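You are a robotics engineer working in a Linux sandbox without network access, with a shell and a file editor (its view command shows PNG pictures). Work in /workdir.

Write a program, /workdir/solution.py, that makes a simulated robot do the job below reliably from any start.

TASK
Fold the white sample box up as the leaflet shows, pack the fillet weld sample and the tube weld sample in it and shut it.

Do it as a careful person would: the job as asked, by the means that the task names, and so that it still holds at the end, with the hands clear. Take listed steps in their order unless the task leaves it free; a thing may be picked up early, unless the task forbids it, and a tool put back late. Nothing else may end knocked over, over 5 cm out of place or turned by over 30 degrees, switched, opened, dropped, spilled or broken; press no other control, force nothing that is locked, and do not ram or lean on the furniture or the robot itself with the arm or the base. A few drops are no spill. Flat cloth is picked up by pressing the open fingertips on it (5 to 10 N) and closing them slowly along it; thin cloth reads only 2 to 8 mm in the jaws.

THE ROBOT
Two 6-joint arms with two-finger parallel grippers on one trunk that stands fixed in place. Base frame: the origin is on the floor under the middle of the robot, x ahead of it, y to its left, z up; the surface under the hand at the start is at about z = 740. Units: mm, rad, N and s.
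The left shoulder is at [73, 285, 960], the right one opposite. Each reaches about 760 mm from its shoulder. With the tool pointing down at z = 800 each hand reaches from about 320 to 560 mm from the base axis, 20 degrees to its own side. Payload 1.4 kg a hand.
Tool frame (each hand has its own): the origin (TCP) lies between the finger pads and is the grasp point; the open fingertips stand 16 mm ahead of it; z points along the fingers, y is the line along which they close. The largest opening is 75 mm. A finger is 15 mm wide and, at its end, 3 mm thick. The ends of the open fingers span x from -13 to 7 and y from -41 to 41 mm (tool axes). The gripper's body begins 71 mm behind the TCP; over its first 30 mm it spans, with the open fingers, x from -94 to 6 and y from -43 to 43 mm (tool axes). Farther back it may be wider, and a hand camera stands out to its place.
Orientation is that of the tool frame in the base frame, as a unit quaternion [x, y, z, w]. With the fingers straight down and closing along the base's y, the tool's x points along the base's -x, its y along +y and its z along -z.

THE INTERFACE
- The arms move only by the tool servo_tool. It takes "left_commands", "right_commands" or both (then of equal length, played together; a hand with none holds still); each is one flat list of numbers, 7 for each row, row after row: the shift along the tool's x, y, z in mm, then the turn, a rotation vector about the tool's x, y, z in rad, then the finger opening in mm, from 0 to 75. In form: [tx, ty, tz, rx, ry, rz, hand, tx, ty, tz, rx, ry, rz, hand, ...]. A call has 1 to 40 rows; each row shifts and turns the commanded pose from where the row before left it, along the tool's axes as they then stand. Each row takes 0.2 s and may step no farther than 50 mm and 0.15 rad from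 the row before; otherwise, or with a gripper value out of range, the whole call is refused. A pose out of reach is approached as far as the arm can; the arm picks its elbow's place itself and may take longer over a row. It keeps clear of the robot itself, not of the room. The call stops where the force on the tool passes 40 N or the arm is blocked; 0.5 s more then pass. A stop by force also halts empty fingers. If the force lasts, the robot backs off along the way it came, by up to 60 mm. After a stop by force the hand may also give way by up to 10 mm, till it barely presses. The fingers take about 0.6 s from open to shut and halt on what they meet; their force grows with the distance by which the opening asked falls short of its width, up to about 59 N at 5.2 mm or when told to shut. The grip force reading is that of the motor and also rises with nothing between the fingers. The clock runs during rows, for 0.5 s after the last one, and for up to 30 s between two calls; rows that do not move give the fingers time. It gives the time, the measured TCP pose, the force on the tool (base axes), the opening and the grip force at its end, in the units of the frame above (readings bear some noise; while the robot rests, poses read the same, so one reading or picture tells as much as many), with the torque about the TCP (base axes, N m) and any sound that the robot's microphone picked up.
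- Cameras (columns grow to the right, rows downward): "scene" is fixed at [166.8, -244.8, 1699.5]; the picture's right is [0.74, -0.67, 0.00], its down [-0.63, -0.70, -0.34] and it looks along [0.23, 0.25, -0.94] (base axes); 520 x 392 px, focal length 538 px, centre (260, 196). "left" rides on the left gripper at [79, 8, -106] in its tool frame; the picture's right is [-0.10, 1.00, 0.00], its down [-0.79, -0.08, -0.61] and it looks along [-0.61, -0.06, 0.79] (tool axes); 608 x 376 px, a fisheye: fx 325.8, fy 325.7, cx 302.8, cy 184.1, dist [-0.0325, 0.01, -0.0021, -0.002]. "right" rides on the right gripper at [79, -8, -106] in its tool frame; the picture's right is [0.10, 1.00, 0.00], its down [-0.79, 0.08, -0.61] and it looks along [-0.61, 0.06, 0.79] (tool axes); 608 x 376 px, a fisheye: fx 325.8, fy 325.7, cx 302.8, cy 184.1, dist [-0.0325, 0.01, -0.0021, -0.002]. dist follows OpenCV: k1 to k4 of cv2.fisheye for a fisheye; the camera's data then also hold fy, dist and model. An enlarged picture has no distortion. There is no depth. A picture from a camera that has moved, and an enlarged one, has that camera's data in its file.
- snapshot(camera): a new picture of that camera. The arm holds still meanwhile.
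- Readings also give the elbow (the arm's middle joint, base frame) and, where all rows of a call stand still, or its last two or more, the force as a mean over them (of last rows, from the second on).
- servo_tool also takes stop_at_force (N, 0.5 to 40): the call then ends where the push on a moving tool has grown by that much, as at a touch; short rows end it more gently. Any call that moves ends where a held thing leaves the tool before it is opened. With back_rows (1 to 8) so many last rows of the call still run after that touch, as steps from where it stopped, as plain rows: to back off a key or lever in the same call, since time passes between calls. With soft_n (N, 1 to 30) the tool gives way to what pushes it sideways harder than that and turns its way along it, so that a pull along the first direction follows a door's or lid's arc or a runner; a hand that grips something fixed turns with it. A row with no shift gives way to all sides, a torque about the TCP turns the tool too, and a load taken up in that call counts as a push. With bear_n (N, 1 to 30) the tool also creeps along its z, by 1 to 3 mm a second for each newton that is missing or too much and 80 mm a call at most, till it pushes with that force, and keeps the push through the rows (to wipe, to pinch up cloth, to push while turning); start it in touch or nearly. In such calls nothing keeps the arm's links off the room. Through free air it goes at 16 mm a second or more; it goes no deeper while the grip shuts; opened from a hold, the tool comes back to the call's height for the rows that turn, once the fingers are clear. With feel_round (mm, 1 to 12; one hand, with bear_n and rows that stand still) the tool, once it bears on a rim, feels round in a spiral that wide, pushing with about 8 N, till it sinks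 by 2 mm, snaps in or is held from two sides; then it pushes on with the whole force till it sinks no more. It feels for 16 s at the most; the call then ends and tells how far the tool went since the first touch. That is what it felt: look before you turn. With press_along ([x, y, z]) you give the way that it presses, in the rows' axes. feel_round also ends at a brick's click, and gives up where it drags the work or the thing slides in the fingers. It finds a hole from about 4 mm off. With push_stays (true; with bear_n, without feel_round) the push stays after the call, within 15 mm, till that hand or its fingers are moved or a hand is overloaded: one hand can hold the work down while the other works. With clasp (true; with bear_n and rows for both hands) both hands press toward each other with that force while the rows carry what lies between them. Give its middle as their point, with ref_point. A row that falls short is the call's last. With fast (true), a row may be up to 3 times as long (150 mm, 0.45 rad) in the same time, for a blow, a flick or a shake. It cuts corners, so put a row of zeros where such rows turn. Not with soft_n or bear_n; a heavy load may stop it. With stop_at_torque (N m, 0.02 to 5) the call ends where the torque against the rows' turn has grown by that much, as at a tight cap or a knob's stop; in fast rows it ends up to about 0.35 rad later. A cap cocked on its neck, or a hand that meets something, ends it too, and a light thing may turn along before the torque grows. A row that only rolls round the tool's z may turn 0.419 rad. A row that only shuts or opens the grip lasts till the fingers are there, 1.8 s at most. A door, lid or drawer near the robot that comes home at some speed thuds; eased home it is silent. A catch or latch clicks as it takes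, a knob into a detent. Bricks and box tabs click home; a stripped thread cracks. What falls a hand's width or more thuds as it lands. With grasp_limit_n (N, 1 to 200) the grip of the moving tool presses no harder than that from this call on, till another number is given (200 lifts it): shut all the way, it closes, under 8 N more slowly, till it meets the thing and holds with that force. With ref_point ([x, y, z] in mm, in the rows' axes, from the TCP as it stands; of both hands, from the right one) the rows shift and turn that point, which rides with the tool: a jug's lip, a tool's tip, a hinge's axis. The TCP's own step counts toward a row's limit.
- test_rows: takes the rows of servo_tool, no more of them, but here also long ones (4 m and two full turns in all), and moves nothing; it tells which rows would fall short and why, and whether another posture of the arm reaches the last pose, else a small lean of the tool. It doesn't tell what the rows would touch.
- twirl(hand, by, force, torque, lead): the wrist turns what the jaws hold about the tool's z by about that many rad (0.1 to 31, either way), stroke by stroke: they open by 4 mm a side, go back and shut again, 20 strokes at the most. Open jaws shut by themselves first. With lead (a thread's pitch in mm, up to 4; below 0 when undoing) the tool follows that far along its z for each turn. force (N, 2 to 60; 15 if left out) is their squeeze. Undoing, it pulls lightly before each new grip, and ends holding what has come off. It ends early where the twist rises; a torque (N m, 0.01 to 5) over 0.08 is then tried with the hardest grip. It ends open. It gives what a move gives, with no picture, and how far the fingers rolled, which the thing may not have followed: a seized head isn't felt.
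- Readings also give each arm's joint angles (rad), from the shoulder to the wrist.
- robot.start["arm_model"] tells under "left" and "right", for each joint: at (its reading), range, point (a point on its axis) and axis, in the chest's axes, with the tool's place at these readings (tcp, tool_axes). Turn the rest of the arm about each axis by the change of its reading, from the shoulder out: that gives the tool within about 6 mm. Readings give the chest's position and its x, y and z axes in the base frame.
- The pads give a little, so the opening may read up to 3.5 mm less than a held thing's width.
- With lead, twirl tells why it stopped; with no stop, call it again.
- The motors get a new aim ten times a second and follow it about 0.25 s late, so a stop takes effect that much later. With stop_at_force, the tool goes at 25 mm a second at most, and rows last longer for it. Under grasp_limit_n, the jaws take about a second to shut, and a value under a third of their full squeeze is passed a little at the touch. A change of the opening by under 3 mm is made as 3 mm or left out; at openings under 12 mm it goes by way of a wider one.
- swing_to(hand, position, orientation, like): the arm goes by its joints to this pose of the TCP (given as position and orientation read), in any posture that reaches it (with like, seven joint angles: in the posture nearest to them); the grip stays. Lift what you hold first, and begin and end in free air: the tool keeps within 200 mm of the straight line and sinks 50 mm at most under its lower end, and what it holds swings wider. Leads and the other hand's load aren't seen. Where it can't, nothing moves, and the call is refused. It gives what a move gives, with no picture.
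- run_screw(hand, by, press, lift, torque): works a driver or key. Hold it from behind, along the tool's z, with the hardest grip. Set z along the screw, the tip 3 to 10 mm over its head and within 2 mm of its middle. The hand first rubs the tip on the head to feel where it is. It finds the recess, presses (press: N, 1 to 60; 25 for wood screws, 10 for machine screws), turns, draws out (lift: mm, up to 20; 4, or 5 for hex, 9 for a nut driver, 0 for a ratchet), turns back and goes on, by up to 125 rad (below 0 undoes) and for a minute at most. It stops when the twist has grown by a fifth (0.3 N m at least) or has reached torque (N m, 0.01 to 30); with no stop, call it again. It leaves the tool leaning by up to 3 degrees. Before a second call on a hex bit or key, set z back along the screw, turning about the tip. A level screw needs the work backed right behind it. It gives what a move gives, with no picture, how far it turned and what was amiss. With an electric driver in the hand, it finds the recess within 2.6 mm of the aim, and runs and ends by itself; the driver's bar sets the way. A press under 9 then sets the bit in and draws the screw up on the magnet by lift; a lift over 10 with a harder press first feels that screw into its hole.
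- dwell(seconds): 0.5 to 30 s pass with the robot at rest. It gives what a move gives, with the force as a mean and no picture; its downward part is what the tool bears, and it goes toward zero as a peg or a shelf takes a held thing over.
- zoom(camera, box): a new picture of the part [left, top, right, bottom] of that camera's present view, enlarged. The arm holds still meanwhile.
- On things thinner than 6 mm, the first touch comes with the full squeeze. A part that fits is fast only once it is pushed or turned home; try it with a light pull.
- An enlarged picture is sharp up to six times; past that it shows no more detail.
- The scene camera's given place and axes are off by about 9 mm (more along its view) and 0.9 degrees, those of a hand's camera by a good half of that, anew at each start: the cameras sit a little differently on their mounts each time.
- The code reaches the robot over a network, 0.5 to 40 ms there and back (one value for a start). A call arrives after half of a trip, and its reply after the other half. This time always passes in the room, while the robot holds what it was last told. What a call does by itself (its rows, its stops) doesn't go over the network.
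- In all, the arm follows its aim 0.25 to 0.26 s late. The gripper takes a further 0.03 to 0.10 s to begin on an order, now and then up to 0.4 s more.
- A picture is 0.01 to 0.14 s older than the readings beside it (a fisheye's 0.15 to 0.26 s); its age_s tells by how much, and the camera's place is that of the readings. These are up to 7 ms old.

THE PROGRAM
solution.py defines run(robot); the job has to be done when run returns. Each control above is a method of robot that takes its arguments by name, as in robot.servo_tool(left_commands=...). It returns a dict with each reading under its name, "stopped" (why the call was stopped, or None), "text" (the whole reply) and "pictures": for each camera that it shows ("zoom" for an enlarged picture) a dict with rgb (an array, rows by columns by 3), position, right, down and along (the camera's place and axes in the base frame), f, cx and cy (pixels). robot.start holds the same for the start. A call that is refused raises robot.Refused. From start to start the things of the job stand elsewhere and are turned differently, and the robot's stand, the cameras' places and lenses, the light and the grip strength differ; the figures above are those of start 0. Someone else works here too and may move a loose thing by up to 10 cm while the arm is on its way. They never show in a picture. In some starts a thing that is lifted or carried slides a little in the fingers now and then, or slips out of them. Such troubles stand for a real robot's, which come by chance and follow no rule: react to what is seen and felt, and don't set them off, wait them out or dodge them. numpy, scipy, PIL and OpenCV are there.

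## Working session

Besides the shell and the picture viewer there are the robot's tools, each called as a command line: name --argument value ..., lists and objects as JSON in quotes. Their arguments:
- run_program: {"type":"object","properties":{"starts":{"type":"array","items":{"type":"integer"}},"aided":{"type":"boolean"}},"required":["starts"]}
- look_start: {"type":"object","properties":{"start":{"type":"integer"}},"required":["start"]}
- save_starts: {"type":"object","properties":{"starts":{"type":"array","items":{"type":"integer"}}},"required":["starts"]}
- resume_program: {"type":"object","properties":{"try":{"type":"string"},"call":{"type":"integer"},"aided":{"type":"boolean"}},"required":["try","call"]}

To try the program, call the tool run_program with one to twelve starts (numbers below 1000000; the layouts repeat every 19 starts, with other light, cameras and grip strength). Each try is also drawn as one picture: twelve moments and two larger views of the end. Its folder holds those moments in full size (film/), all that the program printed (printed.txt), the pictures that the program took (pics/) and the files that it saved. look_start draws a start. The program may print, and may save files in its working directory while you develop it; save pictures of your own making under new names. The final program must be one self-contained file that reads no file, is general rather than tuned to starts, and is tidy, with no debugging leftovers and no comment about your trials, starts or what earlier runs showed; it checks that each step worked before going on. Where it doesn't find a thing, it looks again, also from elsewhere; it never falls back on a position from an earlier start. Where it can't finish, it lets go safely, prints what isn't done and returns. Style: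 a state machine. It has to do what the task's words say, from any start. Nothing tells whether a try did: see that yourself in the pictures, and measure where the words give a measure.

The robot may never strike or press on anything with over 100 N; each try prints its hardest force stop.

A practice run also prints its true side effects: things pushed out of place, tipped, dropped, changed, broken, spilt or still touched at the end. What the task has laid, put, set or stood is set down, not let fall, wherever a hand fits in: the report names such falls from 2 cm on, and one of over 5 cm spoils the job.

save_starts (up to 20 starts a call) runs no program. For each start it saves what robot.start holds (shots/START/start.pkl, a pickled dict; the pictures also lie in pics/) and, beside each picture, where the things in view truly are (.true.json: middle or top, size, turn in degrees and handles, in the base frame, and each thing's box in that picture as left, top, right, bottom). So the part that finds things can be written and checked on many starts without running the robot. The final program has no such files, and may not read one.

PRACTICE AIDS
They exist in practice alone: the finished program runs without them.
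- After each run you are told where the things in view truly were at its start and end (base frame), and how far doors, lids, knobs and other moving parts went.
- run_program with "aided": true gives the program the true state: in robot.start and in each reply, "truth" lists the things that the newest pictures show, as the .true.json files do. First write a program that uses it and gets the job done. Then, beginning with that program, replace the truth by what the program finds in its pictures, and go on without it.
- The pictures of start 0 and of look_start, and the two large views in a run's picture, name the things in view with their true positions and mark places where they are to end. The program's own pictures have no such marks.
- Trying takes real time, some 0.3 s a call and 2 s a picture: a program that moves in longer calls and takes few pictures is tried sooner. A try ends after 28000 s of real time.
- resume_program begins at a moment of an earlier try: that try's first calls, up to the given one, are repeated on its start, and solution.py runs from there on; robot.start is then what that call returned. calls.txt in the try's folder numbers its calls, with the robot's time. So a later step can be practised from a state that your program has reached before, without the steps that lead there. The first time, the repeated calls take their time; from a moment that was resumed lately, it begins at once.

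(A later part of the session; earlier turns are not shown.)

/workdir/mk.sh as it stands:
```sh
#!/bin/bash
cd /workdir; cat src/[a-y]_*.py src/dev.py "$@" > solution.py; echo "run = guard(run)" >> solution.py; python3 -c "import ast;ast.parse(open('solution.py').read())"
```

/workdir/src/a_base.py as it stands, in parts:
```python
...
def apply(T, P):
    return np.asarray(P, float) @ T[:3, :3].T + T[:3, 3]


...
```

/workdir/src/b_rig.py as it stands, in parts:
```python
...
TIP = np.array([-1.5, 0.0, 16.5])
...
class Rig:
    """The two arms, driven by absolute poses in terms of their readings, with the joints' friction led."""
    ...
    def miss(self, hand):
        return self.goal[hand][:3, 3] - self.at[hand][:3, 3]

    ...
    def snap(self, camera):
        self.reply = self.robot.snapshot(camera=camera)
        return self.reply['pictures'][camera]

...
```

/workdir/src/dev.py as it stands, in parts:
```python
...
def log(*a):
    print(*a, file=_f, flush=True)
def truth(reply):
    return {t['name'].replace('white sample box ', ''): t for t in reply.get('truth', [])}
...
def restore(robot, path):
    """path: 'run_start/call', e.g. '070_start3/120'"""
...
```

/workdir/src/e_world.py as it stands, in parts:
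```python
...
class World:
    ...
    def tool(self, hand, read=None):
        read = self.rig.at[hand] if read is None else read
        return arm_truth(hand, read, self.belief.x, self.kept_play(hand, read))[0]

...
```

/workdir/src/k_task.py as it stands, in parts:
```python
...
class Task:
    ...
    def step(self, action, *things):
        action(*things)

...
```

```bash
cd /workdir && cat src/b_rig.py src/dev.py; cat exp21.py; cat exp19.py
```

```text
HANDS = ('left', 'right')
# How far each joint comes to rest behind its command, going down and going up.
LAG_LOW = np.radians([-0.22, -0.75, -0.75, -0.15, -0.25, -0.45])
LAG_HIGH = np.radians([0.22, 0.75, 0.30, 0.45, 0.25, 0.45])
LAG_GAIN = 4.0
STIFFNESS = np.array([80.0, 80.0, 80.0, 10.0, 10.0, 10.0]) * 1000  # N mm / rad
MOST_OFFSET = 108.0  # A command much farther than this from the hand counts as blocked.
TIP = np.array([-1.5, 0.0, 16.5])
NO_PUSH = np.zeros(3)


class Trouble(Exception):
    """A step cannot be done as planned."""


class NoRoom(Trouble):
    """The arms cannot get at a step as things lie."""


class NoWay(Trouble):
    """A hand cannot get to a pose through free air."""


class Way:
    """A stop on a hand's way: tool pose, finger opening, the force to put on the world, mm a row to get there,
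    and the point of the tool that pushes."""

    def __init__(self, T, opening=None, push=NO_PUSH, pace=30.0, point=TIP):
        self.T, self.opening, self.push, self.pace, self.point = T, opening, np.asarray(push, float), pace, point

    def changed(self, shift=(0, 0, 0), push=0.0):
        return Way(pose(p=shift) @ self.T, self.opening, self.push + push, self.pace, self.point)


def turned_about(point, vec):
    R = rot(vec)
    return pose(R, point - R @ point)


def tip_jacobian(hand, q, point=TIP):
    T, points, axes = arm_at(hand, q)
    tip = dot(T[..., :3, :3], point[..., None, :]) + T[..., :3, 3]
    return cross(axes, tip[..., None, :] - points)


def loaded(hand, q, push, point=TIP):
    """The joint command that makes a point of the tool push with a force while the joints stand at q."""
    return q + dot(tip_jacobian(hand, q, point), push[..., None, :]) / STIFFNESS


def spare_turn(q):
    """How far the joints are from their ends, in half degrees, which weigh like mm of clearance."""
    return 2 * np.degrees(np.minimum(q - JOINT_LOW, JOINT_HIGH - q)).min(-1)


def spare_reach(hand, T):
    q, stretch = joints_for(hand, T)
    return np.minimum(2 * stretch, spare_turn(q))


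class Rig:
    """The two arms, driven by absolute poses in terms of their readings, with the joints' friction led."""

    def __init__(self, robot):
        self.robot = robot
        self.at, self.force, self.torque, self.width, self.squeeze, self.joints = {}, {}, {}, {}, {}, {}
        self.read(robot.start)
        self.goal = {h: self.at[h].copy() for h in HANDS}
        self.cmd = {h: self.at[h].copy() for h in HANDS}
        self.lead = {h: np.zeros(6) for h in HANDS}
        self.trim = {h: np.zeros(6) for h in HANDS}
        self.push = {h: NO_PUSH for h in HANDS}
        self.opening = {h: float(self.width[h]) for h in HANDS}
        self.clicks = 0

    def read(self, reply):
        self.reply = reply
        for h in HANDS:
            if h + '_position' in reply:
                self.at[h] = pose(Rotation.from_quat(reply[h + '_orientation']).as_matrix(), reply[h + '_position'])
                self.force[h] = np.array(reply[h + '_force'], float)
                self.torque[h] = np.array(reply[h + '_torque'], float)
                self.width[h] = reply[h + '_width']
                self.squeeze[h] = reply[h + '_gripper_force']
                self.joints[h] = np.delete(reply[h + '_joint angles'], 2)

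    def row(self, hand, way):
        q = joints_for(hand, way.T)[0]
        change = wrap(q - joints_for(hand, self.goal[hand])[0])
        self.lead[hand] = np.clip(self.lead[hand] + LAG_GAIN * change, LAG_LOW, LAG_HIGH)
        self.trim[hand] = self.trim[hand] * math.exp(-np.abs(change).max() / 0.5)
        bent = loaded(hand, q, way.push, way.point) - q
        bent *= MOST_OFFSET / max(MOST_OFFSET, np.linalg.norm(arm_at(hand, q + bent)[0][:3, 3] - way.T[:3, 3]))
        step = inv(self.cmd[hand]) @ arm_at(hand, q + bent + self.lead[hand] + self.trim[hand])[0]
        shift, turn = step[:3, 3], rotvec(step[:3, :3])
        shift = shift * min(1.0, 49.5 / max(np.linalg.norm(shift), 1e-9))
        turn = turn * min(1.0, 0.149 / max(np.linalg.norm(turn), 1e-9))
        self.cmd[hand] = self.cmd[hand] @ pose(rot(turn), shift)
        self.goal[hand], self.opening[hand], self.push[hand] = way.T.copy(), way.opening, way.push
        return [float(v) for v in (*shift, *turn, min(75.0, max(0.0, way.opening)))]

    def play(self, tracks, rest=1, **options):
        """Plays rows given as {hand: [Way, ...]}; returns why it stopped, or None."""
        for h, track in tracks.items():
            if min(spare_reach(h, way.T) for way in track) < 2:
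                raise Trouble(f'the {h} hand cannot reach')
        first, count, halts = 0, max(len(t) for t in tracks.values()) + rest, 0
        while first < count:
            span = range(first, min(first + 40, count))
            commands = {h + '_commands': [v for i in span for v in self.row(h, track[min(i, len(track) - 1)])]
                        for h, track in tracks.items()}
            self.read(self.robot.servo_tool(**commands, **options))
            self.clicks += sum(line.count('click') for line in self.reply['text'].splitlines() if 'heard' in line)
            stop, short = self.reply['stopped'], [h for h in tracks if f'{h} hand out of reach' in self.reply['text']]
            for h in HANDS if stop else short:
                self.lose_track(h)
            row = re.search(r'row (\d+).*left the tool', stop or '')
            if row and halts < 3:  # Card that springs off the fingers is no reason to stop.
                first, halts = first + max(int(row[1]) - 2, 0), halts + 1
            elif stop or short:
                return stop or 'out of reach'
            else:
                first = span.stop
        return None

    def could_play(self, tracks):
        """Asks the robot whether these rows are clear of its own body and within its reach; nothing moves."""
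        trial, commands = copy.copy(self), {}
        vars(trial).update({name: dict(value) for name, value in vars(self).items() if isinstance(value, dict)})
        for h, track in tracks.items():
            last, rows, stride = self.cmd[h], [], math.ceil(len(track) / 40)
            for left, way in zip(range(len(track) - 1, -1, -1), track):
                opening = trial.row(h, way)[-1]
                if left % stride == 0:
                    step, last = inv(last) @ trial.cmd[h], trial.cmd[h]
                    rows += [float(v) for v in (*step[:3, 3], *rotvec(step[:3, :3]), opening)]
            commands[h + '_commands'] = rows
        try:
            return 'would fall short' not in self.robot.test_rows(**commands)['text']
        except self.robot.Refused:
            return False

    def lose_track(self, hand):
        """The robot has put its own command in place of ours: start again from the readings."""
        self.goal[hand], self.push[hand], self.trim[hand] = self.at[hand].copy(), NO_PUSH, np.zeros(6)
        self.cmd[hand] = arm_at(hand, joints_for(hand, self.at[hand])[0] + self.lead[hand])[0]

    def track(self, hand, ways):
        """Rows from the last goal through these stops."""
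        rows = []
        last = Way(self.goal[hand], self.opening[hand], self.push[hand])
        for way in ways:
            opening = last.opening if way.opening is None else way.opening
            shift = np.linalg.norm(way.T[:3, 3] - last.T[:3, 3]) + abs(opening - last.opening) / 2
            angle = np.linalg.norm(rotvec(last.T[:3, :3].T @ way.T[:3, :3]))
            n = math.ceil(max(1, shift / way.pace, angle / 0.12, np.linalg.norm(way.push - last.push) / 2.5))
            rows += [Way(blend(last.T, way.T, s), last.opening + s * (opening - last.opening), last.push + s * (way.push - last.push),
                         point=way.point) for s in np.arange(1, n + 1) / n]
            last = rows[-1]
        return rows

    def move(self, hand, *ways, rest=1, **options):
        return self.play({hand: self.track(hand, ways)}, rest, **options)

    def felt(self, hand):
        """The force that the fingertips put on the world, from how far the joints are held off their command."""
        q = joints_for(hand, self.at[hand])[0]
        off = wrap(joints_for(hand, self.cmd[hand])[0] - q) - self.lead[hand]
        doubt = (LAG_HIGH - LAG_LOW) / 2
        return np.linalg.lstsq(tip_jacobian(hand, q) / (STIFFNESS * doubt)[:, None], off / doubt, rcond=None)[0]

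    def miss(self, hand):
        return self.goal[hand][:3, 3] - self.at[hand][:3, 3]

    def settle(self, hand, within=1.0, tries=3):
        """In free air, takes out what friction has left between the goal and the readings."""
        for _ in range(tries):
            goal, miss = self.goal[hand], np.linalg.norm(self.miss(hand))
            if miss > 6 or np.linalg.norm(rotvec(goal[:3, :3].T @ self.at[hand][:3, :3])) > 0.03:
                self.lose_track(hand)
                self.move(hand, Way(goal))
                continue
            if miss < within:
                break
            error = wrap(joints_for(hand, self.goal[hand])[0] - joints_for(hand, self.at[hand])[0])
            lead = np.clip(self.lead[hand] + LAG_GAIN * error, LAG_LOW, LAG_HIGH)
            self.trim[hand] = self.trim[hand] + 0.8 * error * (np.abs(lead - self.lead[hand]) < np.abs(error))
            self.lead[hand] = lead
            self.move(hand, Way(self.goal[hand]))

    def snap(self, camera):
        self.reply = self.robot.snapshot(camera=camera)
        return self.reply['pictures'][camera]

    def zoom(self, camera, box):
        self.reply = self.robot.zoom(camera=camera, box=[int(v) for v in box])
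        return self.reply['pictures']['zoom']


import pickle, time as _time
_f = open('log.txt', 'w')
np.set_printoptions(precision=1, suppress=True, linewidth=200)
X, Y = np.eye(3)[:2]
EARS = BACK_EARS + FRONT_EARS
def log(*a):
    print(*a, file=_f, flush=True)
def truth(reply):
    return {t['name'].replace('white sample box ', ''): t for t in reply.get('truth', [])}
TN={'side+':'right side','side-':'left side','back ear+':'right back ear','back ear-':'left back ear','front ear+':'right front ear','front ear-':'left front ear','front':'front wall','top':'wall top','inner':'inner wall','back':'back wall','lid':'lid','wing+':'right lid wing','wing-':'left lid wing','flap':'lid flap'}
SHORT={'side+':'S+','side-':'S-','back ear+':'be+','back ear-':'be-','front ear+':'fe+','front ear-':'fe-','front':'F','top':'T','inner':'I','back':'B','lid':'L','wing+':'w+','wing-':'w-','flap':'fl'}
def true_angles(reply):
    th = truth(reply)
    return {k: th[v]['now'] for k, v in TN.items() if v in th}
_last = {}
def angles(reply, full=False):
    b = truth(reply).get('white sample box', {}); A = true_angles(reply)
    if b: A['box'] = (*b['centre'], b['yaw'], b['tilt'])
    out = ' '.join('%s=%s' % (SHORT.get(k, k), '%.0f' % v if k != 'box' else ','.join('%d' % u for u in v)) for k, v in A.items()
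                   if (v != _last.get(k) if k == 'box' else abs(v - (0 if full else _last.get(k, 0))) > 0.9))
    for k, v in A.items():
        if k == 'box' or abs(v - _last.get(k, 0)) > 0.9: _last[k] = v
    return out
def state_of(w):
    d = {k: v for k, v in w.__dict__.items() if k not in ('rig', 'views', 'belief', 'table', 'loose', 'packed')}
    d.update(belief=dict(w.belief.__dict__), table=dict(w.table.__dict__), loose=[(KINDS.index(s.kind), s.T, s.score) for s in w.loose], packed=[(KINDS.index(s.kind), s.T) for s in w.packed])
    return copy.deepcopy(d)
def set_state(w, d):
    d = copy.deepcopy(d); w.belief.__dict__.update(d.pop('belief')); w.table.__dict__.update(d.pop('table', {}))
    for k in ('loose', 'packed'): d[k] = [Sample(KINDS[i], *T) for i, *T in d[k]]
    d.pop('fixed', 0); w.__dict__.update(d)
def errors(w, reply):
    b = truth(reply).get('white sample box')
    e = {k: w.angles[k] - v for k, v in true_angles(reply).items()}
    return ('err %s' % (w.belief.x[:3] * [1, 1, 57.3] - [*b['centre'][:2], b['yaw']]).round().astype(int) if b else 'box %s' % (w.belief.x[:3] * [1, 1, 57.3]).round()) + ''.join(
        ' %s%+.0f' % (SHORT[k], v) for k, v in e.items() if abs(v) > 2.5 and w.doubt(k) < 2.5) + ''.join(' %s?' % SHORT[k] for k in w.unclear)
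_look = World.look
def _l(w, name):
    rig = w.rig; before = state_of(w); before.pop('table'); snap = rig.snap; got = []
    rig.snap = lambda n: got.append(snap(n)) or got[0]
    t = _time.process_time()
    try: ok = _look(w, name)
    finally: del rig.snap
    pickle.dump(dict(cam=name, pic=got[0], at=dict(rig.at), width=dict(rig.width), truth=truth(rig.reply), state=before), open('d%03d_%s.pkl' % (rig.robot.n, name), 'wb'))
    log('  look', rig.robot.n, name[0], ('%.2f/%d' % (w.belief.share, w.belief.seen.sum()) if ok else 'FAIL'), errors(w, rig.reply), '%.0fs' % (_time.process_time() - t) * (_time.process_time() - t > 3))
    return ok
World.look = _l
_spot = World.spot
def _sp(w, name, survey=False):
    found = _spot(w, name, survey); th = {n: t for n, t in truth(w.rig.reply).items() if 'weld sample' in n}; out = ''
    for s in found:
        n = min(th, key=lambda n: np.linalg.norm(th[n]['centre'][:2] - s.T[:2, 3]), default=None)
        out += ' %s/%s %s %.0f' % (s.kind.name[:3], n[:3], (s.T[:2, 3] - th[n]['centre'][:2]).round().astype(int), (math.degrees(math.atan2(s.T[1, 0], s.T[0, 0])) - th[n]['yaw'] + 90) % 180 - 90) if n else ' %s %s' % (s.kind.name[:3], s.T[:2, 3].round())
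    if found: log('  look   spot', out, '| loose', len(w.loose))
    return found
World.spot = _sp
def zoom_at(w, P, half=45):
    c = w.rig.scene_data
    d = np.asarray(P) - c['position']; u = c['cx'] + c['f'] * (d @ c['right']) / (d @ c['along']); v = c['cy'] + c['f'] * (d @ c['down']) / (d @ c['along'])
    half = half * c['f'] / np.linalg.norm(d)
    u = np.clip(u, half, 520 - half); v = np.clip(v, half * .75, 392 - half * .75)
    return w.rig.zoom('scene', [u - half, v - half * .75, u + half, v + half * .75])
def shot(w, P=(0, 0, 30), half=170):
    zoom_at(w, apply(w.box, P), half)
def sync(w):
    for k, v in true_angles(w.rig.reply).items(): w.expect(k, v, 1.0)
class Rec:
    def __init__(self, robot, n=0):
        self.r, self.n, self.start, self.Refused, self.t = robot, n, robot.start, robot.Refused, 0
    def __getattr__(self, name):
        f = getattr(self.r, name)
        def call(**k):
            out = f(**k); self.n += 1; self.t = out.get('time_s', self.t)
            odd = [l for l in out['text'].split('\n') if not l.startswith(('time_s', 'left_', 'right_', 'chest', 'left joints allow', 'right joints allow', 'truth', 'picture', 'stops so far', 'head pan')) and l.strip()]
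            if name not in ('snapshot', 'zoom', 'test_rows') and (out.get('stopped') or odd): log('   !! call', self.n, name, out.get('stopped'), '::', ' | '.join(odd)[:300])
            if name == 'test_rows' and 'would fall short' in out['text']: log('   ?? call', self.n, ' | '.join(l for l in out['text'].split('\n') if 'short' in l)[:260])
            return out
        return call
def key_of(state):
    return (state[0].__name__,) + tuple(getattr(t, 'name', None) or t.crease for t in state[1:])
def ckpt(task, name=None):
    c, w, rig = task.crew, task.world, task.rig
    d = dict(n=rig.robot.n, rig={k: v for k, v in rig.__dict__.items() if k not in ('robot', 'reply')}, hold=c.hold and vars(c.hold), crew=(c.worker, c.worked), made=c.made, w=state_of(w),
             views={n: (dict(vars(v.cam)), v.read) for n, v in w.views.items()}, task={k: v for k, v in vars(task).items() if k not in ('crew', 'world', 'rig', 'tries', 'put_off')}, tries={key_of(k): v for k, v in task.tries.items()})
    pickle.dump(d, open('ck_%s.pkl' % (name or rig.robot.n), 'wb'))
def restore(robot, path):
    """path: 'run_start/call', e.g. '070_start3/120'"""
    import glob
    run, name = path.split('/')
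    d = pickle.load(open(glob.glob('/workdir/runs/%s*/ck_%s.pkl' % (run, name))[0], 'rb'))
    rig = Rig.__new__(Rig); rig.__dict__.update(d['rig']); rig.robot = Rec(robot, d['n']); rig.reply = robot.start
    w = World(rig); set_state(w, d['w']); c = Crew(w); c.worker, c.worked = d['crew']; c.made.update({k: v for k, v in d.get('made', {}).items() if isinstance(k, str)}); task = Task(c); vars(task).update(d['task'])
    for n, (cam, read) in d['views'].items():
        k = Camera.__new__(Camera); vars(k).update(cam); w.views[n] = View(n, k, read)
    things = {getattr(t, 'name', None) or t.crease: t for t in EARS + SIDES + WINGS + [FRONT, TUCK]}
    for k, v in d['tries'].items():
        if hasattr(task, k[0]): task.tries[(getattr(task, k[0]),) + tuple(things[n] for n in k[1:])] = v
    if d['hold']: c.hold = Hold(None, None, -23.0 * UP, 0.0); c.hold.__dict__.update(d['hold'])
    return task, c, w, rig
def begin(robot):
    rig = Rig(Rec(robot)); rig.scene_data = {k: v for k, v in robot.start['pictures']['scene'].items() if k != 'rgb'}; w = World(rig); c = Crew(w)
    return Task(c), c, w, rig
def tip(w, h, tag='', finger=0):
    rig = w.rig; R = w.box[:3, :3]
    log(tag, h[0], 'tip', apply(inv(w.box) @ w.tool(h), TIP + [0, finger * rig.width[h] / 2, -.5]), 'w %.0f' % rig.width[h], 'miss', (rig.miss(h) @ R).round().astype(int), 'felt', (rig.felt(h) @ R).round().astype(int), '|', angles(rig.reply))
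def tell(c, s):
    T = s.ways[2].T; h = c.hold
    return '%s z%s x%s ' % (s.hand[0], (T[:3, 2] * 10).round().astype(int), (T[:3, 0] * 10).round().astype(int)) + ('hold %s z%s' % (apply(h.T, TIP)[:2].round().astype(int), (h.T[:3, 2] * 10).round().astype(int)) if h else '')
def guard(f):
    def run(robot):
        try: f(robot)
        except Exception:
            import traceback; log(traceback.format_exc()[-700:])
    return run
def wrap_method(cls, name, before=None, after=None):
    f = getattr(cls, name)
    def g(self, *a, **k):
        if before: before(self, *a)
        r = f(self, *a, **k)
        if after: after(self, r, *a)
        return r
    setattr(cls, name, g)
VERBOSE, LOUD = [False], set()
wrap_method(Crew, 'drag', lambda c, p: log(' DRAG', p * [1, 1, 57.3]), lambda c, r, p: log('  ->', angles(c.rig.reply)))
wrap_method(Crew, 'shunt', lambda c, p: log(' SHUNT', p * [1, 1, 57.3]), lambda c, r, p: log('  ->', angles(c.rig.reply)))
wrap_method(Crew, 'perform', None, lambda c, r, h, ways: VERBOSE[0] and tip(c.world, h, '   .'))
wrap_method(Crew, 'together', None, lambda c, r, ways: VERBOSE[0] and [tip(c.world, h, '   &') for h in ways])
_prepare = Crew.prepare
def _pr(self, job):
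    v, VERBOSE[0] = VERBOSE[0], False
    s = _prepare(self, job); log(' job', self.rig.robot.n, tell(self, s), 'margin %d' % job.margin * (job.margin > 0)); VERBOSE[0] = v
    return s
Crew.prepare = _pr
def _step(self, action, *things):
    name = action.__name__
    if name != 'inspect':
        ckpt(self); log('STATE', self.rig.robot.n, 't%d cpu%d' % (self.rig.robot.t, _time.process_time()), *key_of((action, *things)))
    VERBOSE[0] = name in LOUD or 'all' in LOUD
    try: action(*things)
    except Trouble as t:
        log(' TROUBLE', self.rig.robot.n, t); raise
    finally: VERBOSE[0] = False
    if name == 'inspect':
        w = self.world
        log('  =', angles(self.rig.reply) if 'truth' in self.rig.reply else '', '| est', ' '.join('%s=%.0f' % (SHORT[k], v) for k, v in w.angles.items() if abs(v - _est.get(k, 0)) > 2)); _est.update(w.angles)
_est = {}
Task.step = _step

def pad(c, h, way):
    return '%s' % (-c.lack(h, way)).round().astype(int)
wrap_method(Crew, 'creep', lambda c, h, way: log('   touch %.1f' % (apply(way.T, TIP)[2] - c.lack(h, way)[2]), 'off', pad(c, h, way)), lambda c, r, h, way: log('   crept', pad(c, h, way)))
_climb = Crew.climb
def _cl(crew, hand, ways):
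    a = pad(crew, hand, ways[0]), angles(crew.rig.reply); n = crew.rig.robot.n; ok = _climb(crew, hand, ways)
    log('   under:', *a, '| rise', crew.rig.robot.n - n, pad(crew, hand, ways[-1]), angles(crew.rig.reply), 'SLIP' * (not ok)); return ok
Crew.climb = _cl
_take_round = take_round
def take_round(crew, hand, up, press, back):
    crew.perform(hand, up); n = crew.rig.robot.n
    if press: crew.press(hand, press, heading(*up[-2:]))
    log('   top', pad(crew, hand, up[-1]) if up else '', 'presses %d' % (crew.rig.robot.n - n) * bool(press), angles(crew.rig.reply)); crew.perform(hand, back)

def stepwise(c, cam='scene'):
    """play every stop on its own and log it"""
    perform = Crew.perform
    def one(self, h, ways, **k):
        if not VERBOSE[0]: return perform(self, h, ways, **k)
        for way in ways:
            VERBOSE[0] = False; perform(self, h, [way], **k); VERBOSE[0] = True
            log('   .', h[0], apply(inv(self.world.box) @ self.world.tool(h), TIP).round().astype(int), 'off', pad(self, h, way), 'push', way.push.round(), angles(self.rig.reply))
    Crew.perform = one
    prepare = Crew.prepare
    def pr(self, job):
        s = prepare(self, job); self.rig.snap(cam); log('   sees', angles(self.rig.reply, True)); return s
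    Crew.prepare = pr


def run(robot):
    task, c, w, rig = restore(robot, '111_start35/683')
    LOUD.add('all')
    stepwise(c, 'left')
    task.step(task.raise_lid)


def run(robot):
    LOUD.add('shut_lid')
    task, c, w, rig = begin(robot)
    why = task.run()
    ckpt(task, 'end')
    c.retire()
    log('END t%d cpu%d' % (rig.robot.t, _time.process_time()), why, angles(rig.reply, True))
```

```bash
cd /workdir && awk '/STATE 4[0-9][0-9].*pack/{f=1} f' runs/116_start53/log.txt | head -90 | cut -c1-200; grep -n "class Kind" -A70 src/e_world.py src/e_table.py src/c_model.py | head -120
```

```text
STATE 433 t819 cpu142 pack
  look 439 l FAIL err [ 1 -4 -1] T+4 I-4 
  look   spot  fil/tub [ -5 -19] 4 fil/fil [-4 -5] -0 | loose 2
  look 442 l 0.71/123 err [ -1 -14   0] T+4 I-4 
  look   spot  fil/fil [ 8 -5] -0 | loose 2
STATE 442 t841 cpu145 pack
  look 447 r 0.54/42 err [ -2 -15   0] T+4 I-4 
  look   spot  tub/tub [-2 -4] 1 fil/fil [-1 -1] -0 | loose 2
  look 458 r 0.89/197 err [ 0 -8 -1] T+4 I-4 
  look 461 r 0.89/172 err [ 0 -7 -1] T+4 I-4 
  look   spot  tub/tub [  4 -16] -0 | loose 1
  look 464 r 0.80/199 err [ 0 -6 -1] T+4 I-4 
  look   spot  tub/tub [ 0 -6] -5 fil/tub [ 29 -27] -6 | loose 2
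  look 467 r 0.70/142 err [ 0 -6 -1] T+4 I-4 
  look 470 r 0.77/177 err [-1 -6 -1] T+4 I-4 
STATE 470 t882 cpu150 pack
  look 473 r FAIL err [-1 -6 -1] T+4 I-4 
  look   spot  tub/tub [  5 -10] -0 | loose 1
  look 486 r FAIL err [-1 -6 -1] T+4 I-4 
  look   spot  tub/tub [ 5 -6] 0 | loose 1
  look 489 r 0.72/84 err [ -3 -21  -1] T+4 I-4 
  look   spot  tub/tub [-3 -9] 0 | loose 1
STATE 489 t911 cpu153 pack
  look 492 r FAIL err [ -3 -21  -1] T+4 I-4 
  look   spot  tub/tub [ 1 -7] -2 | loose 1
  look 505 r FAIL err [ -3 -21  -1] T+4 I-4 
  look   spot  tub/tub [ 3 -6] -2 | loose 1
  look 508 r 0.72/84 err [ -4 -22  -1] T+4 I-4 
  look   spot  tub/tub [ -8 -10] -2 | loose 1
STATE 508 t937 cpu156 pack
  look 511 r FAIL err [ -4 -22  -1] T+4 I-4 
  look   spot  tub/tub [ 1 -7] -2 | loose 1
  look 521 r FAIL err [ -4 -22  -1] T+4 I-4 
  look   spot  tub/tub [ 2 -6] -2 | loose 1
  look 524 r 0.75/85 err [ -3 -22  -1] T+4 I-4 
  look   spot  tub/tub [-8 -9] -2 | loose 1
STATE 524 t961 cpu159 pack
  look 527 r FAIL err [ -3 -22  -1] T+4 I-4 
  look   spot  tub/tub [ 1 -6] 0 | loose 1
  look 540 r FAIL err [ -3 -22  -1] T+4 I-4 
  look   spot  tub/tub [ 1 -7] -1 | loose 1
  look 543 r 0.76/115 err [ -3 -22  -1] T+4 I-4 
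  look   spot  tub/tub [-4 -9] -1 | loose 1
STATE 543 t988 cpu163 pack
  look 546 r FAIL err [ -3 -22  -1] T+4 I-4 
  look   spot  tub/tub [ 0 -7] -1 | loose 1
  look 559 r FAIL err [ -3 -22  -1] T+4 I-4 
  look   spot  tub/tub [ 1 -7] -1 | loose 1
  look 562 r 0.76/116 err [ -2 -22  -1] T+4 I-4 
  look   spot  tub/tub [-4 -9] -1 | loose 1
STATE 562 t1015 cpu166 pack
  look 565 r FAIL err [ -2 -22  -1] T+4 I-4 
  look   spot  tub/tub [ 0 -7] -1 | loose 1
  look 578 r FAIL err [ -2 -22  -1] T+4 I-4 
  look   spot  tub/tub [ 0 -6] 0 | loose 1
  look 581 r 0.76/119 err [ -2 -22  -1] T+4 I-4 
  look   spot  tub/tub [-4 -9] -2 | loose 1
STATE 581 t1041 cpu169 pack
  look 584 r FAIL err [ -2 -22  -1] T+4 I-4 
  look   spot  tub/tub [ 0 -6] -1 | loose 1
  look 596 r FAIL err [ -2 -22  -1] T+4 I-4 
  look   spot  tub/tub [ 1 -7] -1 | loose 1
  look 599 r 0.74/122 err [ -2 -22  -1] T+4 I-4 
  look   spot  tub/tub [-4 -9] -2 | loose 1
STATE 599 t1068 cpu173 pack
  look 602 r FAIL err [ -2 -22  -1] T+4 I-4 
  look   spot  tub/tub [ 0 -7] -1 | loose 1
  look 615 r FAIL err [ -2 -22  -1] T+4 I-4 
  look   spot  tub/tub [ 1 -5] -1 | loose 1
  look 618 r 0.74/124 err [ -2 -22  -1] T+4 I-4 
  look   spot  tub/tub [-5 -9] -2 | loose 1
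END t1099 cpu176 pack failed S+=91 S-=89 be+=97 be-=93 fe-=90 F=90 T=82 I=98 box=363,185,741,-13,0
src/e_table.py:11:class Kind:
src/e_table.py-12-    """A kind of weld sample: its size, the height of the face that shows, how thick it is where it is gripped, and how far over the table."""
src/e_table.py-13-
src/e_table.py-14-    def __init__(self, name, size, face, thickness, clearance, blots=()):
src/e_table.py-15-        self.name, self.size, self.thickness, self.clearance, self.blots = name, np.array(size, float), thickness, clearance, blots
src/e_table.py-16-        self.faces = [CUBE * self.size * [0.5, 0.5, 0] + face * UP]
src/e_table.py-17-        self.flanks = [CUBE * [*self.size[:2] / 2, face / 2] + face / 2 * UP]
src/e_table.py-18-
src/e_table.py-19-
src/e_table.py-20-KINDS = [Kind('fillet weld sample', (80, 40, 18), 3.0, 3.0, 6.0, [CUBE * (40, 3, 7.5) + 10.5 * UP]),
src/e_table.py-21-         Kind('tube weld sample', (90, 20, 20), 20.0, 20.0, 4.0)]
src/e_table.py-22-
src/e_table.py-23-
src/e_table.py-24-class Sample:
src/e_table.py-25-    """A weld sample that was seen, with its pose and how well its shape fitted."""
src/e_table.py-26-
src/e_table.py-27-    def __init__(self, kind, T, score=0.0):
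src/e_table.py-28-        self.kind, self.T, self.score = kind, T, score
src/e_table.py-29-
src/e_table.py-30-    def moved(self, T):
src/e_table.py-31-        return Sample(self.kind, T @ self.T)
src/e_table.py-32-
src/e_table.py-33-    def points(self):
src/e_table.py-34-        return apply(self.T, np.array([(x, y, 1.0) for x in np.linspace(-0.5, 0.5, 7) for y in (-0.5, 0, 0.5)]) * self.kind.size)
src/e_table.py-35-
src/e_table.py-36-    def distance(self, other):
src/e_table.py-37-        return np.linalg.norm(self.T[:2, 3] - other.T[:2, 3])
src/e_table.py-38-
src/e_table.py-39-
src/e_table.py-40-def steel_evidence(view, card):
src/e_table.py-41-    """Above zero where a picture is as blue as the samples' upper faces, which are bluer than card."""
src/e_table.py-42-    on_card = (cv2.dilate(card, np.ones((7, 7))) > 0) & (view.usable > 0)
src/e_table.py-43-    card_tone = np.percentile(view.pale[on_card], 65) if on_card.any() else 0.0
src/e_table.py-44-    return np.clip((view.pale - np.where(on_card, max(card_tone, 0.4) + 0.1, 0.24)) / 0.08, -1, 1)
src/e_table.py-45-
src/e_table.py-46-
src/e_table.py-47-def spot_samples(view, C, card, steel):
src/e_table.py-48-    """The samples that show in a view."""
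src/e_table.py-49-    found = []
src/e_table.py-50-    _, _, stats, centres = cv2.connectedComponentsWithStats((steel * view.usable > 0).astype(np.uint8))
src/e_table.py-51-    for area, centre in zip(stats[1:, 4], centres[1:]):
src/e_table.py-52-        ray = C[:3, :3] @ view.cam.rays(centre)
src/e_table.py-53-        distance = (TABLE + 10 - C[2, 3]) / min(ray[2], -0.01)
src/e_table.py-54-        place = C[:2, 3] + distance * ray[:2]
src/e_table.py-55-        mapped = np.all((place > VOXELS[0, 0, 0, :2]) & (place < VOXELS[-1, -1, 0, :2]))
src/e_table.py-56-        if ray[2] > -0.35 or not mapped or not 450 < area * distance ** 2 / view.cam.f.prod() / -ray[2] < 5000:
src/e_table.py-57-            continue
src/e_table.py-58-        for kind in KINDS:
src/e_table.py-59-            best = (0, *place, 0.0)
src/e_table.py-60-            for reach, turns, cell in ((26, np.arange(0, 180, 12), 2.0), (6, np.arange(-9, 10, 1.5), 1.0)):
src/e_table.py-61-                best = best_places(view, C, steel, kind.faces, np.array(best[1:3]), reach, best[3] + np.radians(turns), cell, 7,
src/e_table.py-62-                                   kind.flanks, kind.blots)[0]
src/e_table.py-63-            found.append(Sample(kind, pose(p=CARD * sample(card, centre) * UP) @ box_pose(best[1:]), best[0]))
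src/e_table.py-64-    samples = []
src/e_table.py-65-    for new in sorted(found, key=lambda new: -new.score):
src/e_table.py-66-        if new.score > 0.6 and all(new.distance(old) > 32 for old in samples):
src/e_table.py-67-            samples.append(new)
src/e_table.py-68-    return samples
src/e_table.py-69-
src/e_table.py-70-
src/e_table.py-71-class Table:
src/e_table.py-72-    """The table's top and what stands on it: room through which a camera has seen wood is free."""
src/e_table.py-73-
src/e_table.py-74-    def __init__(self):
src/e_table.py-75-        self.free = np.zeros(VOXELS.shape[:3], bool)
src/e_table.py-76-        self.wood, self.other, self.roomy, self.top, self.taken = np.zeros((5, *VOXELS.shape[:2]), np.uint8)
src/e_table.py-77-        self.obstacles, self.walls = np.zeros((0, 3)), (np.zeros((2, 0)), np.zeros(0))
src/e_table.py-78-
src/e_table.py-79-    def carve(self, view, C, known, samples):
src/e_table.py-80-        """Takes in a view, in which known marks the box."""
src/e_table.py-81-        Q = apply(inv(C), VOXELS)
```

```bash
cd /workdir && cat > exp21.py <<'EOF'


def run(robot):
    task, c, w, rig = restore(robot, '116_start53/470')
    move = Rig.move
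    def mv(self, hand, *ways, **k):
        r = move(self, hand, *ways, **k)
        th = truth(self.reply)
        log('   mv', self.robot.n, hand[0], 'tool', apply(w.tool(hand), TIP).round(), 'miss', self.miss(hand).round(1), 'w %.1f' % self.width[hand], 'z', (w.tool(hand)[:3, 2] * 10).round(), 'y', (w.tool(hand)[:3, 1] * 10).round(), r,
            [(n[:4], t['centre'], t['yaw']) for n, t in th.items() if 'weld' in n])
        if apply(w.tool(hand), TIP)[2] < 775: self.snap(hand)
        return r
    Rig.move = mv
    task.step(task.pack)
    log(w.belief.x[17:].round(3))
EOF
./mk.sh exp21.py; sed -n 1,400p src/e_world.py
```

```text
# The filter's state: the box, its creases, the scene camera's error and, for each arm, its errors.
BOX, ANGLES, SCENE = slice(0, 3), slice(3, 17), slice(17, 23)
ARM = {'left': 23, 'right': 51}
OFFSET, SAG, FOOT, MOUNT, PLAY = 0, 6, 10, 16, 22
ARM_SIGMA = np.array([0.02, 0.02, 0.02, 0.04, 0.03, 0.03] + [0.002, 0.002, 0.015, 0.01] + [4.0] * 3 + [0.012] * 3
                     + [3.5] * 3 + [0.006] * 3 + [0.0035, 0.003, 0.003, 0.009, 0.006, 0.006])
SCENE_SIGMA = np.array([8.0, 8.0, 18.0, 0.012, 0.012, 0.012])
TABLE_MIDDLE = np.array([420.0, 40.0])
TIP_CORNER = np.array([6.0, 38.8, 16.0])
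SHOVE = (40.0, 15.0)  # mm, degrees
SOUGHT_TOGETHER = [[(crease,)] for crease in CREASES[:6]] + [[('front',), ('top', 'inner')], [('back',), ('lid',)]] + [[(crease,)] for crease in CREASES[-3:]]
SETTLE = (24, 16, 10, 7, 5, 3, 3)
SURE = 0.76  # What fits a sample's shape less well may be something else.


def skew(v):
    return np.array([[0, -v[2], v[1]], [v[2], 0, -v[0]], [-v[1], v[0], 0]])


def joint_slip(hand, q, x, play):
    """How far the joints truly stand from their readings, and the weight's torque on the four that it bends."""
    e = x[ARM[hand]:ARM[hand] + len(ARM_SIGMA)]
    T, points, axes = arm_at(hand, q)
    p = np.moveaxis(points, -2, 0)
    masses = (((p[1] + p[2]) / 2, 1.4, 1), ((p[2] + p[3]) / 2, 1.0, 2), (p[4], 0.6, 3), (p[4] + 66 * T[..., :3, 2], 0.8, 5))
    load = np.stack([sum(-9.81e-3 * m * dot(cross(c - p[j], UP), axes[..., j, :]) for c, m, last in masses if last >= j)
                     for j in range(1, 5)], -1)
    slip = e[OFFSET:SAG] + play * e[PLAY:] + 0 * q
    slip[..., 1:5] += e[SAG:FOOT] * load
    return slip, load


def foot_error(hand, x):
    e = x[ARM[hand] + FOOT:ARM[hand] + MOUNT]
    return pose(p=e[:3]) @ turned_about(ROOT * [1, SIDE[hand], 1], e[3:])


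def arm_truth(hand, read, x, play=1.0):
    """The true tool pose for a read one, and how a point riding on the tool moves with the arm's errors."""
    q = joints_for(hand, read)[0]
    slip, load = joint_slip(hand, q, x, play)
    points, axes = arm_at(hand, q)[1:]

    def jacobian(at):
        J = np.zeros((6, len(ARM_SIGMA)))
        J[:, OFFSET:SAG] = np.vstack([cross(axes, at - points).T, axes.T])
        J[:, SAG:FOOT] = J[:, 1:5] * load
        J[:, FOOT:MOUNT] = np.eye(6)
        J[:3, FOOT + 3:MOUNT] = -skew(at - points[0])
        J[:, PLAY:] = J[:, OFFSET:SAG] * play
        return J

    return foot_error(hand, x) @ arm_at(hand, q + slip)[0], jacobian


class Belief:
    """A mean and a covariance, with how well they explained the last pictures."""

    def __init__(self, x, P):
        self.x, self.P = x.copy(), P.copy()
        self.seen, self.matched = np.zeros(len(NAMES)), np.zeros(len(NAMES))
        self.share, self.score, self.moved = 0.0, 0.0, False

    def loosen(self, index, sigma, value=None):
        """Adds doubt to one entry; with a value, starts it afresh."""
        if value is not None:
            self.x[index] = value
            self.P[index, :] = self.P[:, index] = 0
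        self.P[index, index] += sigma ** 2

    def shares(self):
        """The creases whose panels should have shown well, and how much of their edges did."""
        return [(crease, self.matched[k] / self.seen[k]) for k, crease in enumerate(CREASES, 1) if self.seen[k] > 12]

    def nudge(self, mm, degrees):
        """The box may have moved by about this much."""
        for index, sigma in enumerate((mm, mm, math.radians(degrees))):
            self.loosen(index, sigma)


class World:
    """What is known of the box and of the robot's own errors, kept up from pictures."""

    def __init__(self, rig):
        self.rig = rig
        sigma = np.concatenate([[200.0, 200.0, 1.0], np.full(14, 0.3), SCENE_SIGMA, ARM_SIGMA, ARM_SIGMA])
        self.belief = Belief(np.zeros(len(sigma)), np.diag(sigma ** 2))
        self.belief.x[:2] = TABLE_MIDDLE
        self.mount = {h: pose(aim([-0.6095, -0.0598 * SIDE[h], 0.7906], [-0.787, -0.0767 * SIDE[h], -0.6124]),
                              [79.4, 7.8 * SIDE[h], -106.3]) for h in HANDS}
        for h in HANDS:  # A camera's place is least sure along its view.
            part = slice(ARM[h] + MOUNT, ARM[h] + MOUNT + 3)
            self.belief.P[part, part] += 7.0 ** 2 * np.outer(self.mount[h][:3, 2], self.mount[h][:3, 2])
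        self.last_look = {h: rig.at[h].copy() for h in HANDS}
        self.table, self.views, self.tips_seen, self.found = Table(), {}, set(), False
        self.unproven = collections.Counter()  # How many more pictures have to bear a crease's angle out.
        self.loose, self.packed = [], []  # Samples, in the base frame and in the box frame.
        self.gaping = False  # The samples were seen in a box whose outline looks shut.

    @property
    def box(self):
        return box_pose(self.belief.x)

    @property
    def angles(self):
        return dict(zip(CREASES, self.belief.x[ANGLES]))

    @property
    def unclear(self):
        return [crease for crease in CREASES if self.doubt(crease) > 2.5]

    @property
    def clutter(self):
        return np.vstack([self.table.obstacles] + [thing.points() for thing in self.loose])

    def in_box(self, thing):
        return np.abs(apply(inv(self.box), thing.T[:3, 3])[:2]).max() < 77

    def counted(self, thing):
        """Whether a sample that was seen is one of those that count as packed."""
        return any(old.moved(self.box).distance(thing) < 32 or (old.kind is thing.kind and self.in_box(thing)) for old in self.packed)

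    def doubt(self, crease):
        return math.sqrt(self.belief.P.diagonal()[3 + CREASES.index(crease)])

    def expect(self, crease, value, sigma):
        self.belief.loosen(3 + CREASES.index(crease), sigma, value)
        self.unproven[crease] = 3 * (sigma >= 2)

    def bent(self, crease, sigma):
        self.expect(crease, None, sigma)

    def nudged(self, mm, degrees):
        self.belief.nudge(mm, degrees)

    def slide_cost(self, places):
        """What it costs to slide the box to these places close by other things; infinite where it would meet one or leave the table."""
        home, frames = self.belief.x[BOX], panel_poses(self.angles)
        outline = np.vstack([apply(frames[NAMES[k]], [*p, 0.0]) for k, p in zip(EDGE_PANEL[::4], EDGE_PLACE[::4])])
        way = home + np.linspace(0, 1, 6)[:, None, None] * (places - home)
        turned = (outline[:, 0] + 1j * outline[:, 1]) * np.exp(1j * way[..., 2:])
        points = way[..., None, :2] + np.stack([turned.real, turned.imag], -1)
        gap = np.minimum(self.table.gap(points).min(-1), self.table.gap(points[..., outline[:, 2] < 30, :], self.loose).min(-1))
        gap = np.minimum(gap, np.where(outline[:, 2] > 25, points[..., 0] - PLATFORM[1, 0] + 14, np.inf).min(-1))
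        depth = self.table.depth(way)
        free = (gap.min(0) >= np.minimum(gap[0], 14)) & (depth.min(0) >= np.minimum(depth[0], 75))
        return np.where(free, np.maximum(34 - gap[1:].min(0), 0) ** 2 / 50 + np.maximum(120 - depth[-1], 0) ** 2 / 200, np.inf)

    def kept_play(self, hand, read):
        step = inv(self.last_look[hand]) @ read
        return 0.8 * math.exp(-np.linalg.norm(step[:3, 3]) / 150 - np.linalg.norm(rotvec(step[:3, :3])) / 0.6)

    def tool(self, hand, read=None):
        read = self.rig.at[hand] if read is None else read
        return arm_truth(hand, read, self.belief.x, self.kept_play(hand, read))[0]

    def joints(self, hand, T, play=0.0):
        """The joint readings at which the tool truly stands at T, and the arm's stretch left."""
        true, stretch = joints_for(hand, inv(foot_error(hand, self.belief.x)) @ T)
        q = true - joint_slip(hand, true, self.belief.x, play)[0]
        return true - joint_slip(hand, q, self.belief.x, play)[0], stretch

    def reading_for(self, hand, T):
        """The pose that the readings show when the tool truly stands at T."""
        rough = arm_at(hand, self.joints(hand, T)[0])[0]
        return arm_at(hand, self.joints(hand, T, self.kept_play(hand, rough))[0])[0]

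    def camera(self, view, x):
        """The true place of a view's camera, and its twist by the state."""
        J = np.zeros((6, len(x)))
        if view.read is None:
            J[:, SCENE] = np.eye(6)
            e, T = x[SCENE], view.cam.T
            return pose(rot(e[3:]) @ T[:3, :3], T[:3, 3] + e[:3]), J
        first = ARM[view.name]
        tool, jacobian = arm_truth(view.name, view.read, x)
        C = tool @ self.true_mount(view.name, x)
        J[:, first:first + len(ARM_SIGMA)] = jacobian(C[:3, 3])
        J[:3, first + MOUNT:first + MOUNT + 3] = J[3:, first + MOUNT + 3:first + PLAY] = tool[:3, :3]
        return C, J

    def true_mount(self, hand, x):
        e, M = x[ARM[hand] + MOUNT:ARM[hand] + PLAY], self.mount[hand]
        return pose(rot(e[3:]) @ M[:3, :3], M[:3, 3] + e[:3])

    def view(self, name, picture):
        """Prepares a picture: notes the hand's pose and blanks out what the robot hides."""
        cam, b = Camera(picture), self.belief
        view = View(name, cam, None if name == 'scene' else cam.T @ inv(self.mount[name]))
        if view.read is not None:
            if name not in self.tips_seen and self.rig.width[name] > 70 and self.see_fingertips(name, cam):
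                self.tips_seen.add(name)
            kept = self.kept_play(name, view.read)
            part = slice(ARM[name] + PLAY, ARM[name] + len(ARM_SIGMA))
            b.x[part] *= kept
            b.P[part, :] *= kept
            b.P[:, part] *= kept
            b.P[part, part] += (1 - kept ** 2) * np.diag(ARM_SIGMA[PLAY:] ** 2)
            self.last_look[name] = view.read
        self.blank_out(view)
        self.views[name] = view
        return view

    def blank_out(self, view):
        x = self.belief.x
        back = inv(self.camera(view, x)[0])
        hulls = [apply(back, p) for p in trunk_hulls()]
        for h in HANDS:
            if h == view.name:
                hulls += [apply(inv(self.true_mount(h, x)), p) for p in gripper_hulls(self.rig.width[h])]
            else:
                hulls += [apply(back, p) for p in arm_hulls(h, self.tool(h), self.rig.width[h])]
        view.usable = np.pad(~hull_mask(view.cam, hulls, 4)[3:-3, 3:-3], 3).astype(np.float32)

    def edges(self, view, x):
        """The edges in a view for a state, and how they shift with it."""
        C, twist = self.camera(view, x)
        edges = Edges(view, C, x[:17])
        J = edges.by_camera() @ twist
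        J[:, :17] += edges.by_box()
        return edges, J

    def fit(self, views, prior, start=None, reaches=SETTLE, without=()):
        """The belief after laying the model's edges on those in the views; panels that some creases move may be left out."""
        x = (prior.x if start is None else start).copy()
        root = np.linalg.cholesky(prior.P + 1e-12 * np.eye(len(x)))
        counted = ~MOVED[[CREASES.index(name) for name in without]].any(0)
        for reach in reaches:
            rows = []
            for view in views:
                edges, J = self.edges(view, x)
                shift, strength = edges.nearest(reach)
                rows.append((J @ root, shift, strength * edges.weight * counted[edges.panel]))
            J, shift, weight = (np.concatenate(part) for part in zip(*rows))
            pull, step = np.linalg.solve(root, prior.x - x), np.zeros(len(x))
            for width in (0.6 * reach, 0.4 * reach, 0.25 * reach):
                w = weight / (1 + ((shift - J @ step) / max(width, 1.5)) ** 2) ** 2 / (2.0 + 0.3 * reach * reach)
                information = np.eye(len(x)) + (J.T * w) @ J
                step = np.linalg.solve(information, pull + J.T @ (w * shift))
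            x += root @ step
        result = Belief(x, root @ np.linalg.solve(information, root.T))
        result.P = (result.P + result.P.T) / 2
        for view in views:
            edges = Edges(view, self.camera(view, x)[0], x[:17])
            result.seen += np.bincount(edges.panel, edges.weight, len(NAMES)) * counted
            result.matched += np.bincount(edges.panel, edges.hits(1.5), len(NAMES)) * counted
        result.share = result.matched.sum() / max(result.seen.sum(), 1.0)
        result.score = result.matched.sum() - 0.4 * result.seen.sum() - 0.5 * np.sum(np.linalg.solve(root, x - prior.x) ** 2)
        return result

    def locate(self, view, without):
        """Fits the box where it should be; if that fails, seeks it farther off, as far as it may have gone."""
        prior = self.belief
        best = self.fit([view], prior, without=without)
        spread = math.sqrt(prior.P[0, 0])
        if (best.share < 0.7 and best.seen.sum() > 25) or spread > 15:
            moved = Belief(prior.x, prior.P)
            moved.nudge(*SHOVE)
            faces = [apply(T, np.pad(outline, ((0, 0), (0, 1)))) for outline, T in zip(OUTLINES, panel_poses(self.angles).values())]
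            turns = prior.x[2] + np.radians(np.arange(-180, 180, 5) if prior.P[2, 2] > 0.3 else np.arange(-32, 33, 4))
            card = np.clip((view.pale - 0.2) / 0.08, -1, 1) * ((view.light > -0.9) | view.wood)
            for _, *place in best_places(view, self.camera(view, prior.x)[0], card, faces, prior.x[:2], 110 + 2 * spread, turns, 5.0, 25)[:4]:
                for belief, penalty in ((prior, 0), (moved, 10)):
                    other = self.fit([view], belief, np.concatenate([place, prior.x[3:]]), without=without)
                    other.score, other.moved = other.score - penalty, belief is moved
                    best = max(best, other, key=lambda b: b.score)
        return best

    def scan(self, view, x, axes, without):
        """The angles, one for each axis of creases, at which the box best fits a view; None if none stand out."""
        C, state = self.camera(view, x)[0], x[:17].copy()
        tied = [[3 + CREASES.index(name) for name in axis] for axis in axes]
        counted = ~MOVED[[CREASES.index(name) for name in without]].any(0)
        spans = [(-60, 130) if 'ear' in axis[0] else (0, 95 if axis[0] in ('top', 'back', 'lid') else 110) for axis in axes]
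        grid = np.array(list(itertools.product(*(np.arange(*span, 2.2 * len(axes)) for span in spans))))
        grid = grid[grid.sum(1) < 150] if self.gaping and axes[0] == ('back',) else grid
        doubts = np.maximum([self.doubt(axis[0]) for axis in axes], 6)
        scores = -np.minimum((((grid - [x[k[0]] for k in tied]) / doubts) ** 2).sum(1) / 2, 5)
        for n, angles in enumerate(grid):
            for k, angle in zip(tied, angles):
                state[k] = angle
            edges = Edges(view, C, state)
            scores[n] += (edges.hits(1 + 1.5 * len(axes)) - 0.35 * edges.weight) @ counted[edges.panel]
        best = grid[scores.argmax()]
        return best if scores.max() > scores[np.abs(grid - best).max(1) > 14].max() + 3.5 else None

    def look(self, name):
        """Takes a picture and learns from it of the box and its creases; True if it showed the box."""
        view = self.view(name, self.rig.snap(name))
        unknown = [crease for crease in CREASES if self.doubt(crease) > 8]
        seen = self.locate(view, unknown)
        if seen.share < 0.35 and seen.seen.sum() > 25:
            return False
        misfits = {crease for crease, share in seen.shares() if share < 0.3 and self.unproven[crease] > 0}
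        prior = Belief(self.belief.x, self.belief.P)
        for group in SOUGHT_TOGETHER:
            axes = [axis for axis in group if axis[0] in unknown or misfits & set(sum(group, ()))]
            rest = [crease for crease in unknown if crease not in sum(axes, ())]
            if axes and not any(moved_by(crease, axes[0][0]) for crease in rest):
                angles = self.scan(view, seen.x, axes, rest)
                for axis, angle in zip(axes, () if angles is None else angles):
                    for k in (3 + CREASES.index(crease) for crease in axis):
                        prior.loosen(k, 4.0, angle)
                        seen.x[k], unknown = angle, rest
        if seen.moved:
            prior.nudge(*SHOVE)
        seen = self.fit([view], prior, seen.x, SETTLE[2:], unknown)
        fits = seen.share > 0.45 and seen.matched.sum() > (20 if prior.P[0, 0] < 15 ** 2 else 60)
        if fits:
            self.belief, self.found = seen, True
            self.unproven.subtract(crease for crease, share in seen.shares() if share > 0.6)
        return fits

    def clarity(self, hand, T, creases):
        """How well a hand's camera would show the box and these creases from a true pose."""
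        view, x = copy.copy(self.views[hand]), self.belief.x
        view.read = self.reading_for(hand, T)
        self.blank_out(view)
        edges = Edges(view, self.camera(view, x)[0], x[:17])
        shifts = np.abs(edges.by_box()[:, [3 + CREASES.index(crease) for crease in creases]])
        return np.log(1 + edges.weight @ shifts).sum() / max(len(creases), 1) + math.log(1 + min(edges.weight.sum(), 150))

    def spot(self, name, survey=False):
        """The samples in a camera's last picture; the list of loose ones is brought up to date. A survey also maps the table."""
        view = self.views[name]
        C = self.camera(view, self.belief.x)[0]
        card = Edges(view, C, self.belief.x[:17]).card
        steel = steel_evidence(view, card)
        found = spot_samples(view, C, card, steel)
        loose = [new for new in found if not self.counted(new)]
        for old in self.loose:
            uv = view.cam.pixels(apply(inv(C), old.points()))
            gone = sample(view.usable * view.wood, uv).min() > 0.99
            same = [new for new in found if old.distance(new) < 40]
            if not gone and all(survey and new.score < old.score - 0.05 for new in same):
                loose = [new for new in loose if new not in same] + [old]
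            for new in same:
                new.score = max(new.score, old.score)
        loose.sort(key=lambda thing: -thing.score)
        self.loose = [thing for k, thing in enumerate(loose) if thing.score > SURE or k < len(KINDS) - len(self.packed)]
        if survey:
            self.table.carve(view, C, card, [thing for thing in loose if thing.score > SURE])
        return found

    def see_fingertips(self, hand, cam):
        """Finds how the hand's camera sits from where the open fingertips show; True if both did."""
        b = self.belief
        corners = np.array([TIP_CORNER * [1, s, 1] + [0, s * (self.rig.width[hand] - 75) / 2, 0] for s in (1, -1)])

        def shown(x):
            return cam.pixels(apply(inv(self.true_mount(hand, x)), corners))

        found = [fingertip(cam.rgb, uv) for uv in shown(b.x)]
        if any(tip is None for tip in found):
            return False
        x, J = b.x, np.zeros((4, len(b.x)))
        for _ in range(3):
            for k in range(ARM[hand] + MOUNT, ARM[hand] + PLAY):
                J[:, k] = (shown(x + 1e-3 * np.eye(len(x))[k]) - shown(x)).ravel() / 1e-3
            miss = (np.array(found) - shown(x)).ravel() + J @ (x - b.x)
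            S = J @ b.P @ J.T + 0.6 ** 2 * np.eye(4)
            gain = b.P @ J.T @ np.linalg.inv(S)
            x = b.x + gain @ miss
        if miss @ np.linalg.solve(S, miss) > 30:
            return False
        b.x, b.P = x, b.P - gain @ S @ gain.T
        return True


def fingertip(rgb, near, reach=30):
    """The point of the dark finger that rises into the window round near, or None."""
    left, top = int(near[0]) - reach, int(near[1]) - reach
    zoom = 4
    grey = cv2.resize(rgb[top:top + 2 * reach + 20, left:left + 2 * reach, 0].astype(np.float32), None,
                      fx=zoom, fy=zoom, interpolation=cv2.INTER_CUBIC)
    dark, light = np.percentile(grey[-20 * zoom:], 15), np.median(grey[:reach * zoom])
    if light < 1.6 * dark + 15:
        return None
    count, labels, stats, _ = cv2.connectedComponentsWithStats((grey < (dark + light) / 2).astype(np.uint8))
    rising = [k for k in range(1, count) if stats[k, 1] + stats[k, 3] == len(grey) and stats[k, 1] > 2 * zoom]
    if not rising:
        return None
    k = max(rising, key=lambda k: stats[k, 4])
    row = stats[k, 1]
    widths = [np.sum(labels[min(row + d * zoom, len(grey) - 1)] == k) / zoom for d in (2, 12)]
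    if not (3 < widths[0] < 12 and 9 < widths[1] < 24):
        return None
    column = np.flatnonzero(labels[row + zoom] == k).mean()
    return np.array([left + (column + 0.5) / zoom - 0.5, top + row / zoom - 0.5])
```

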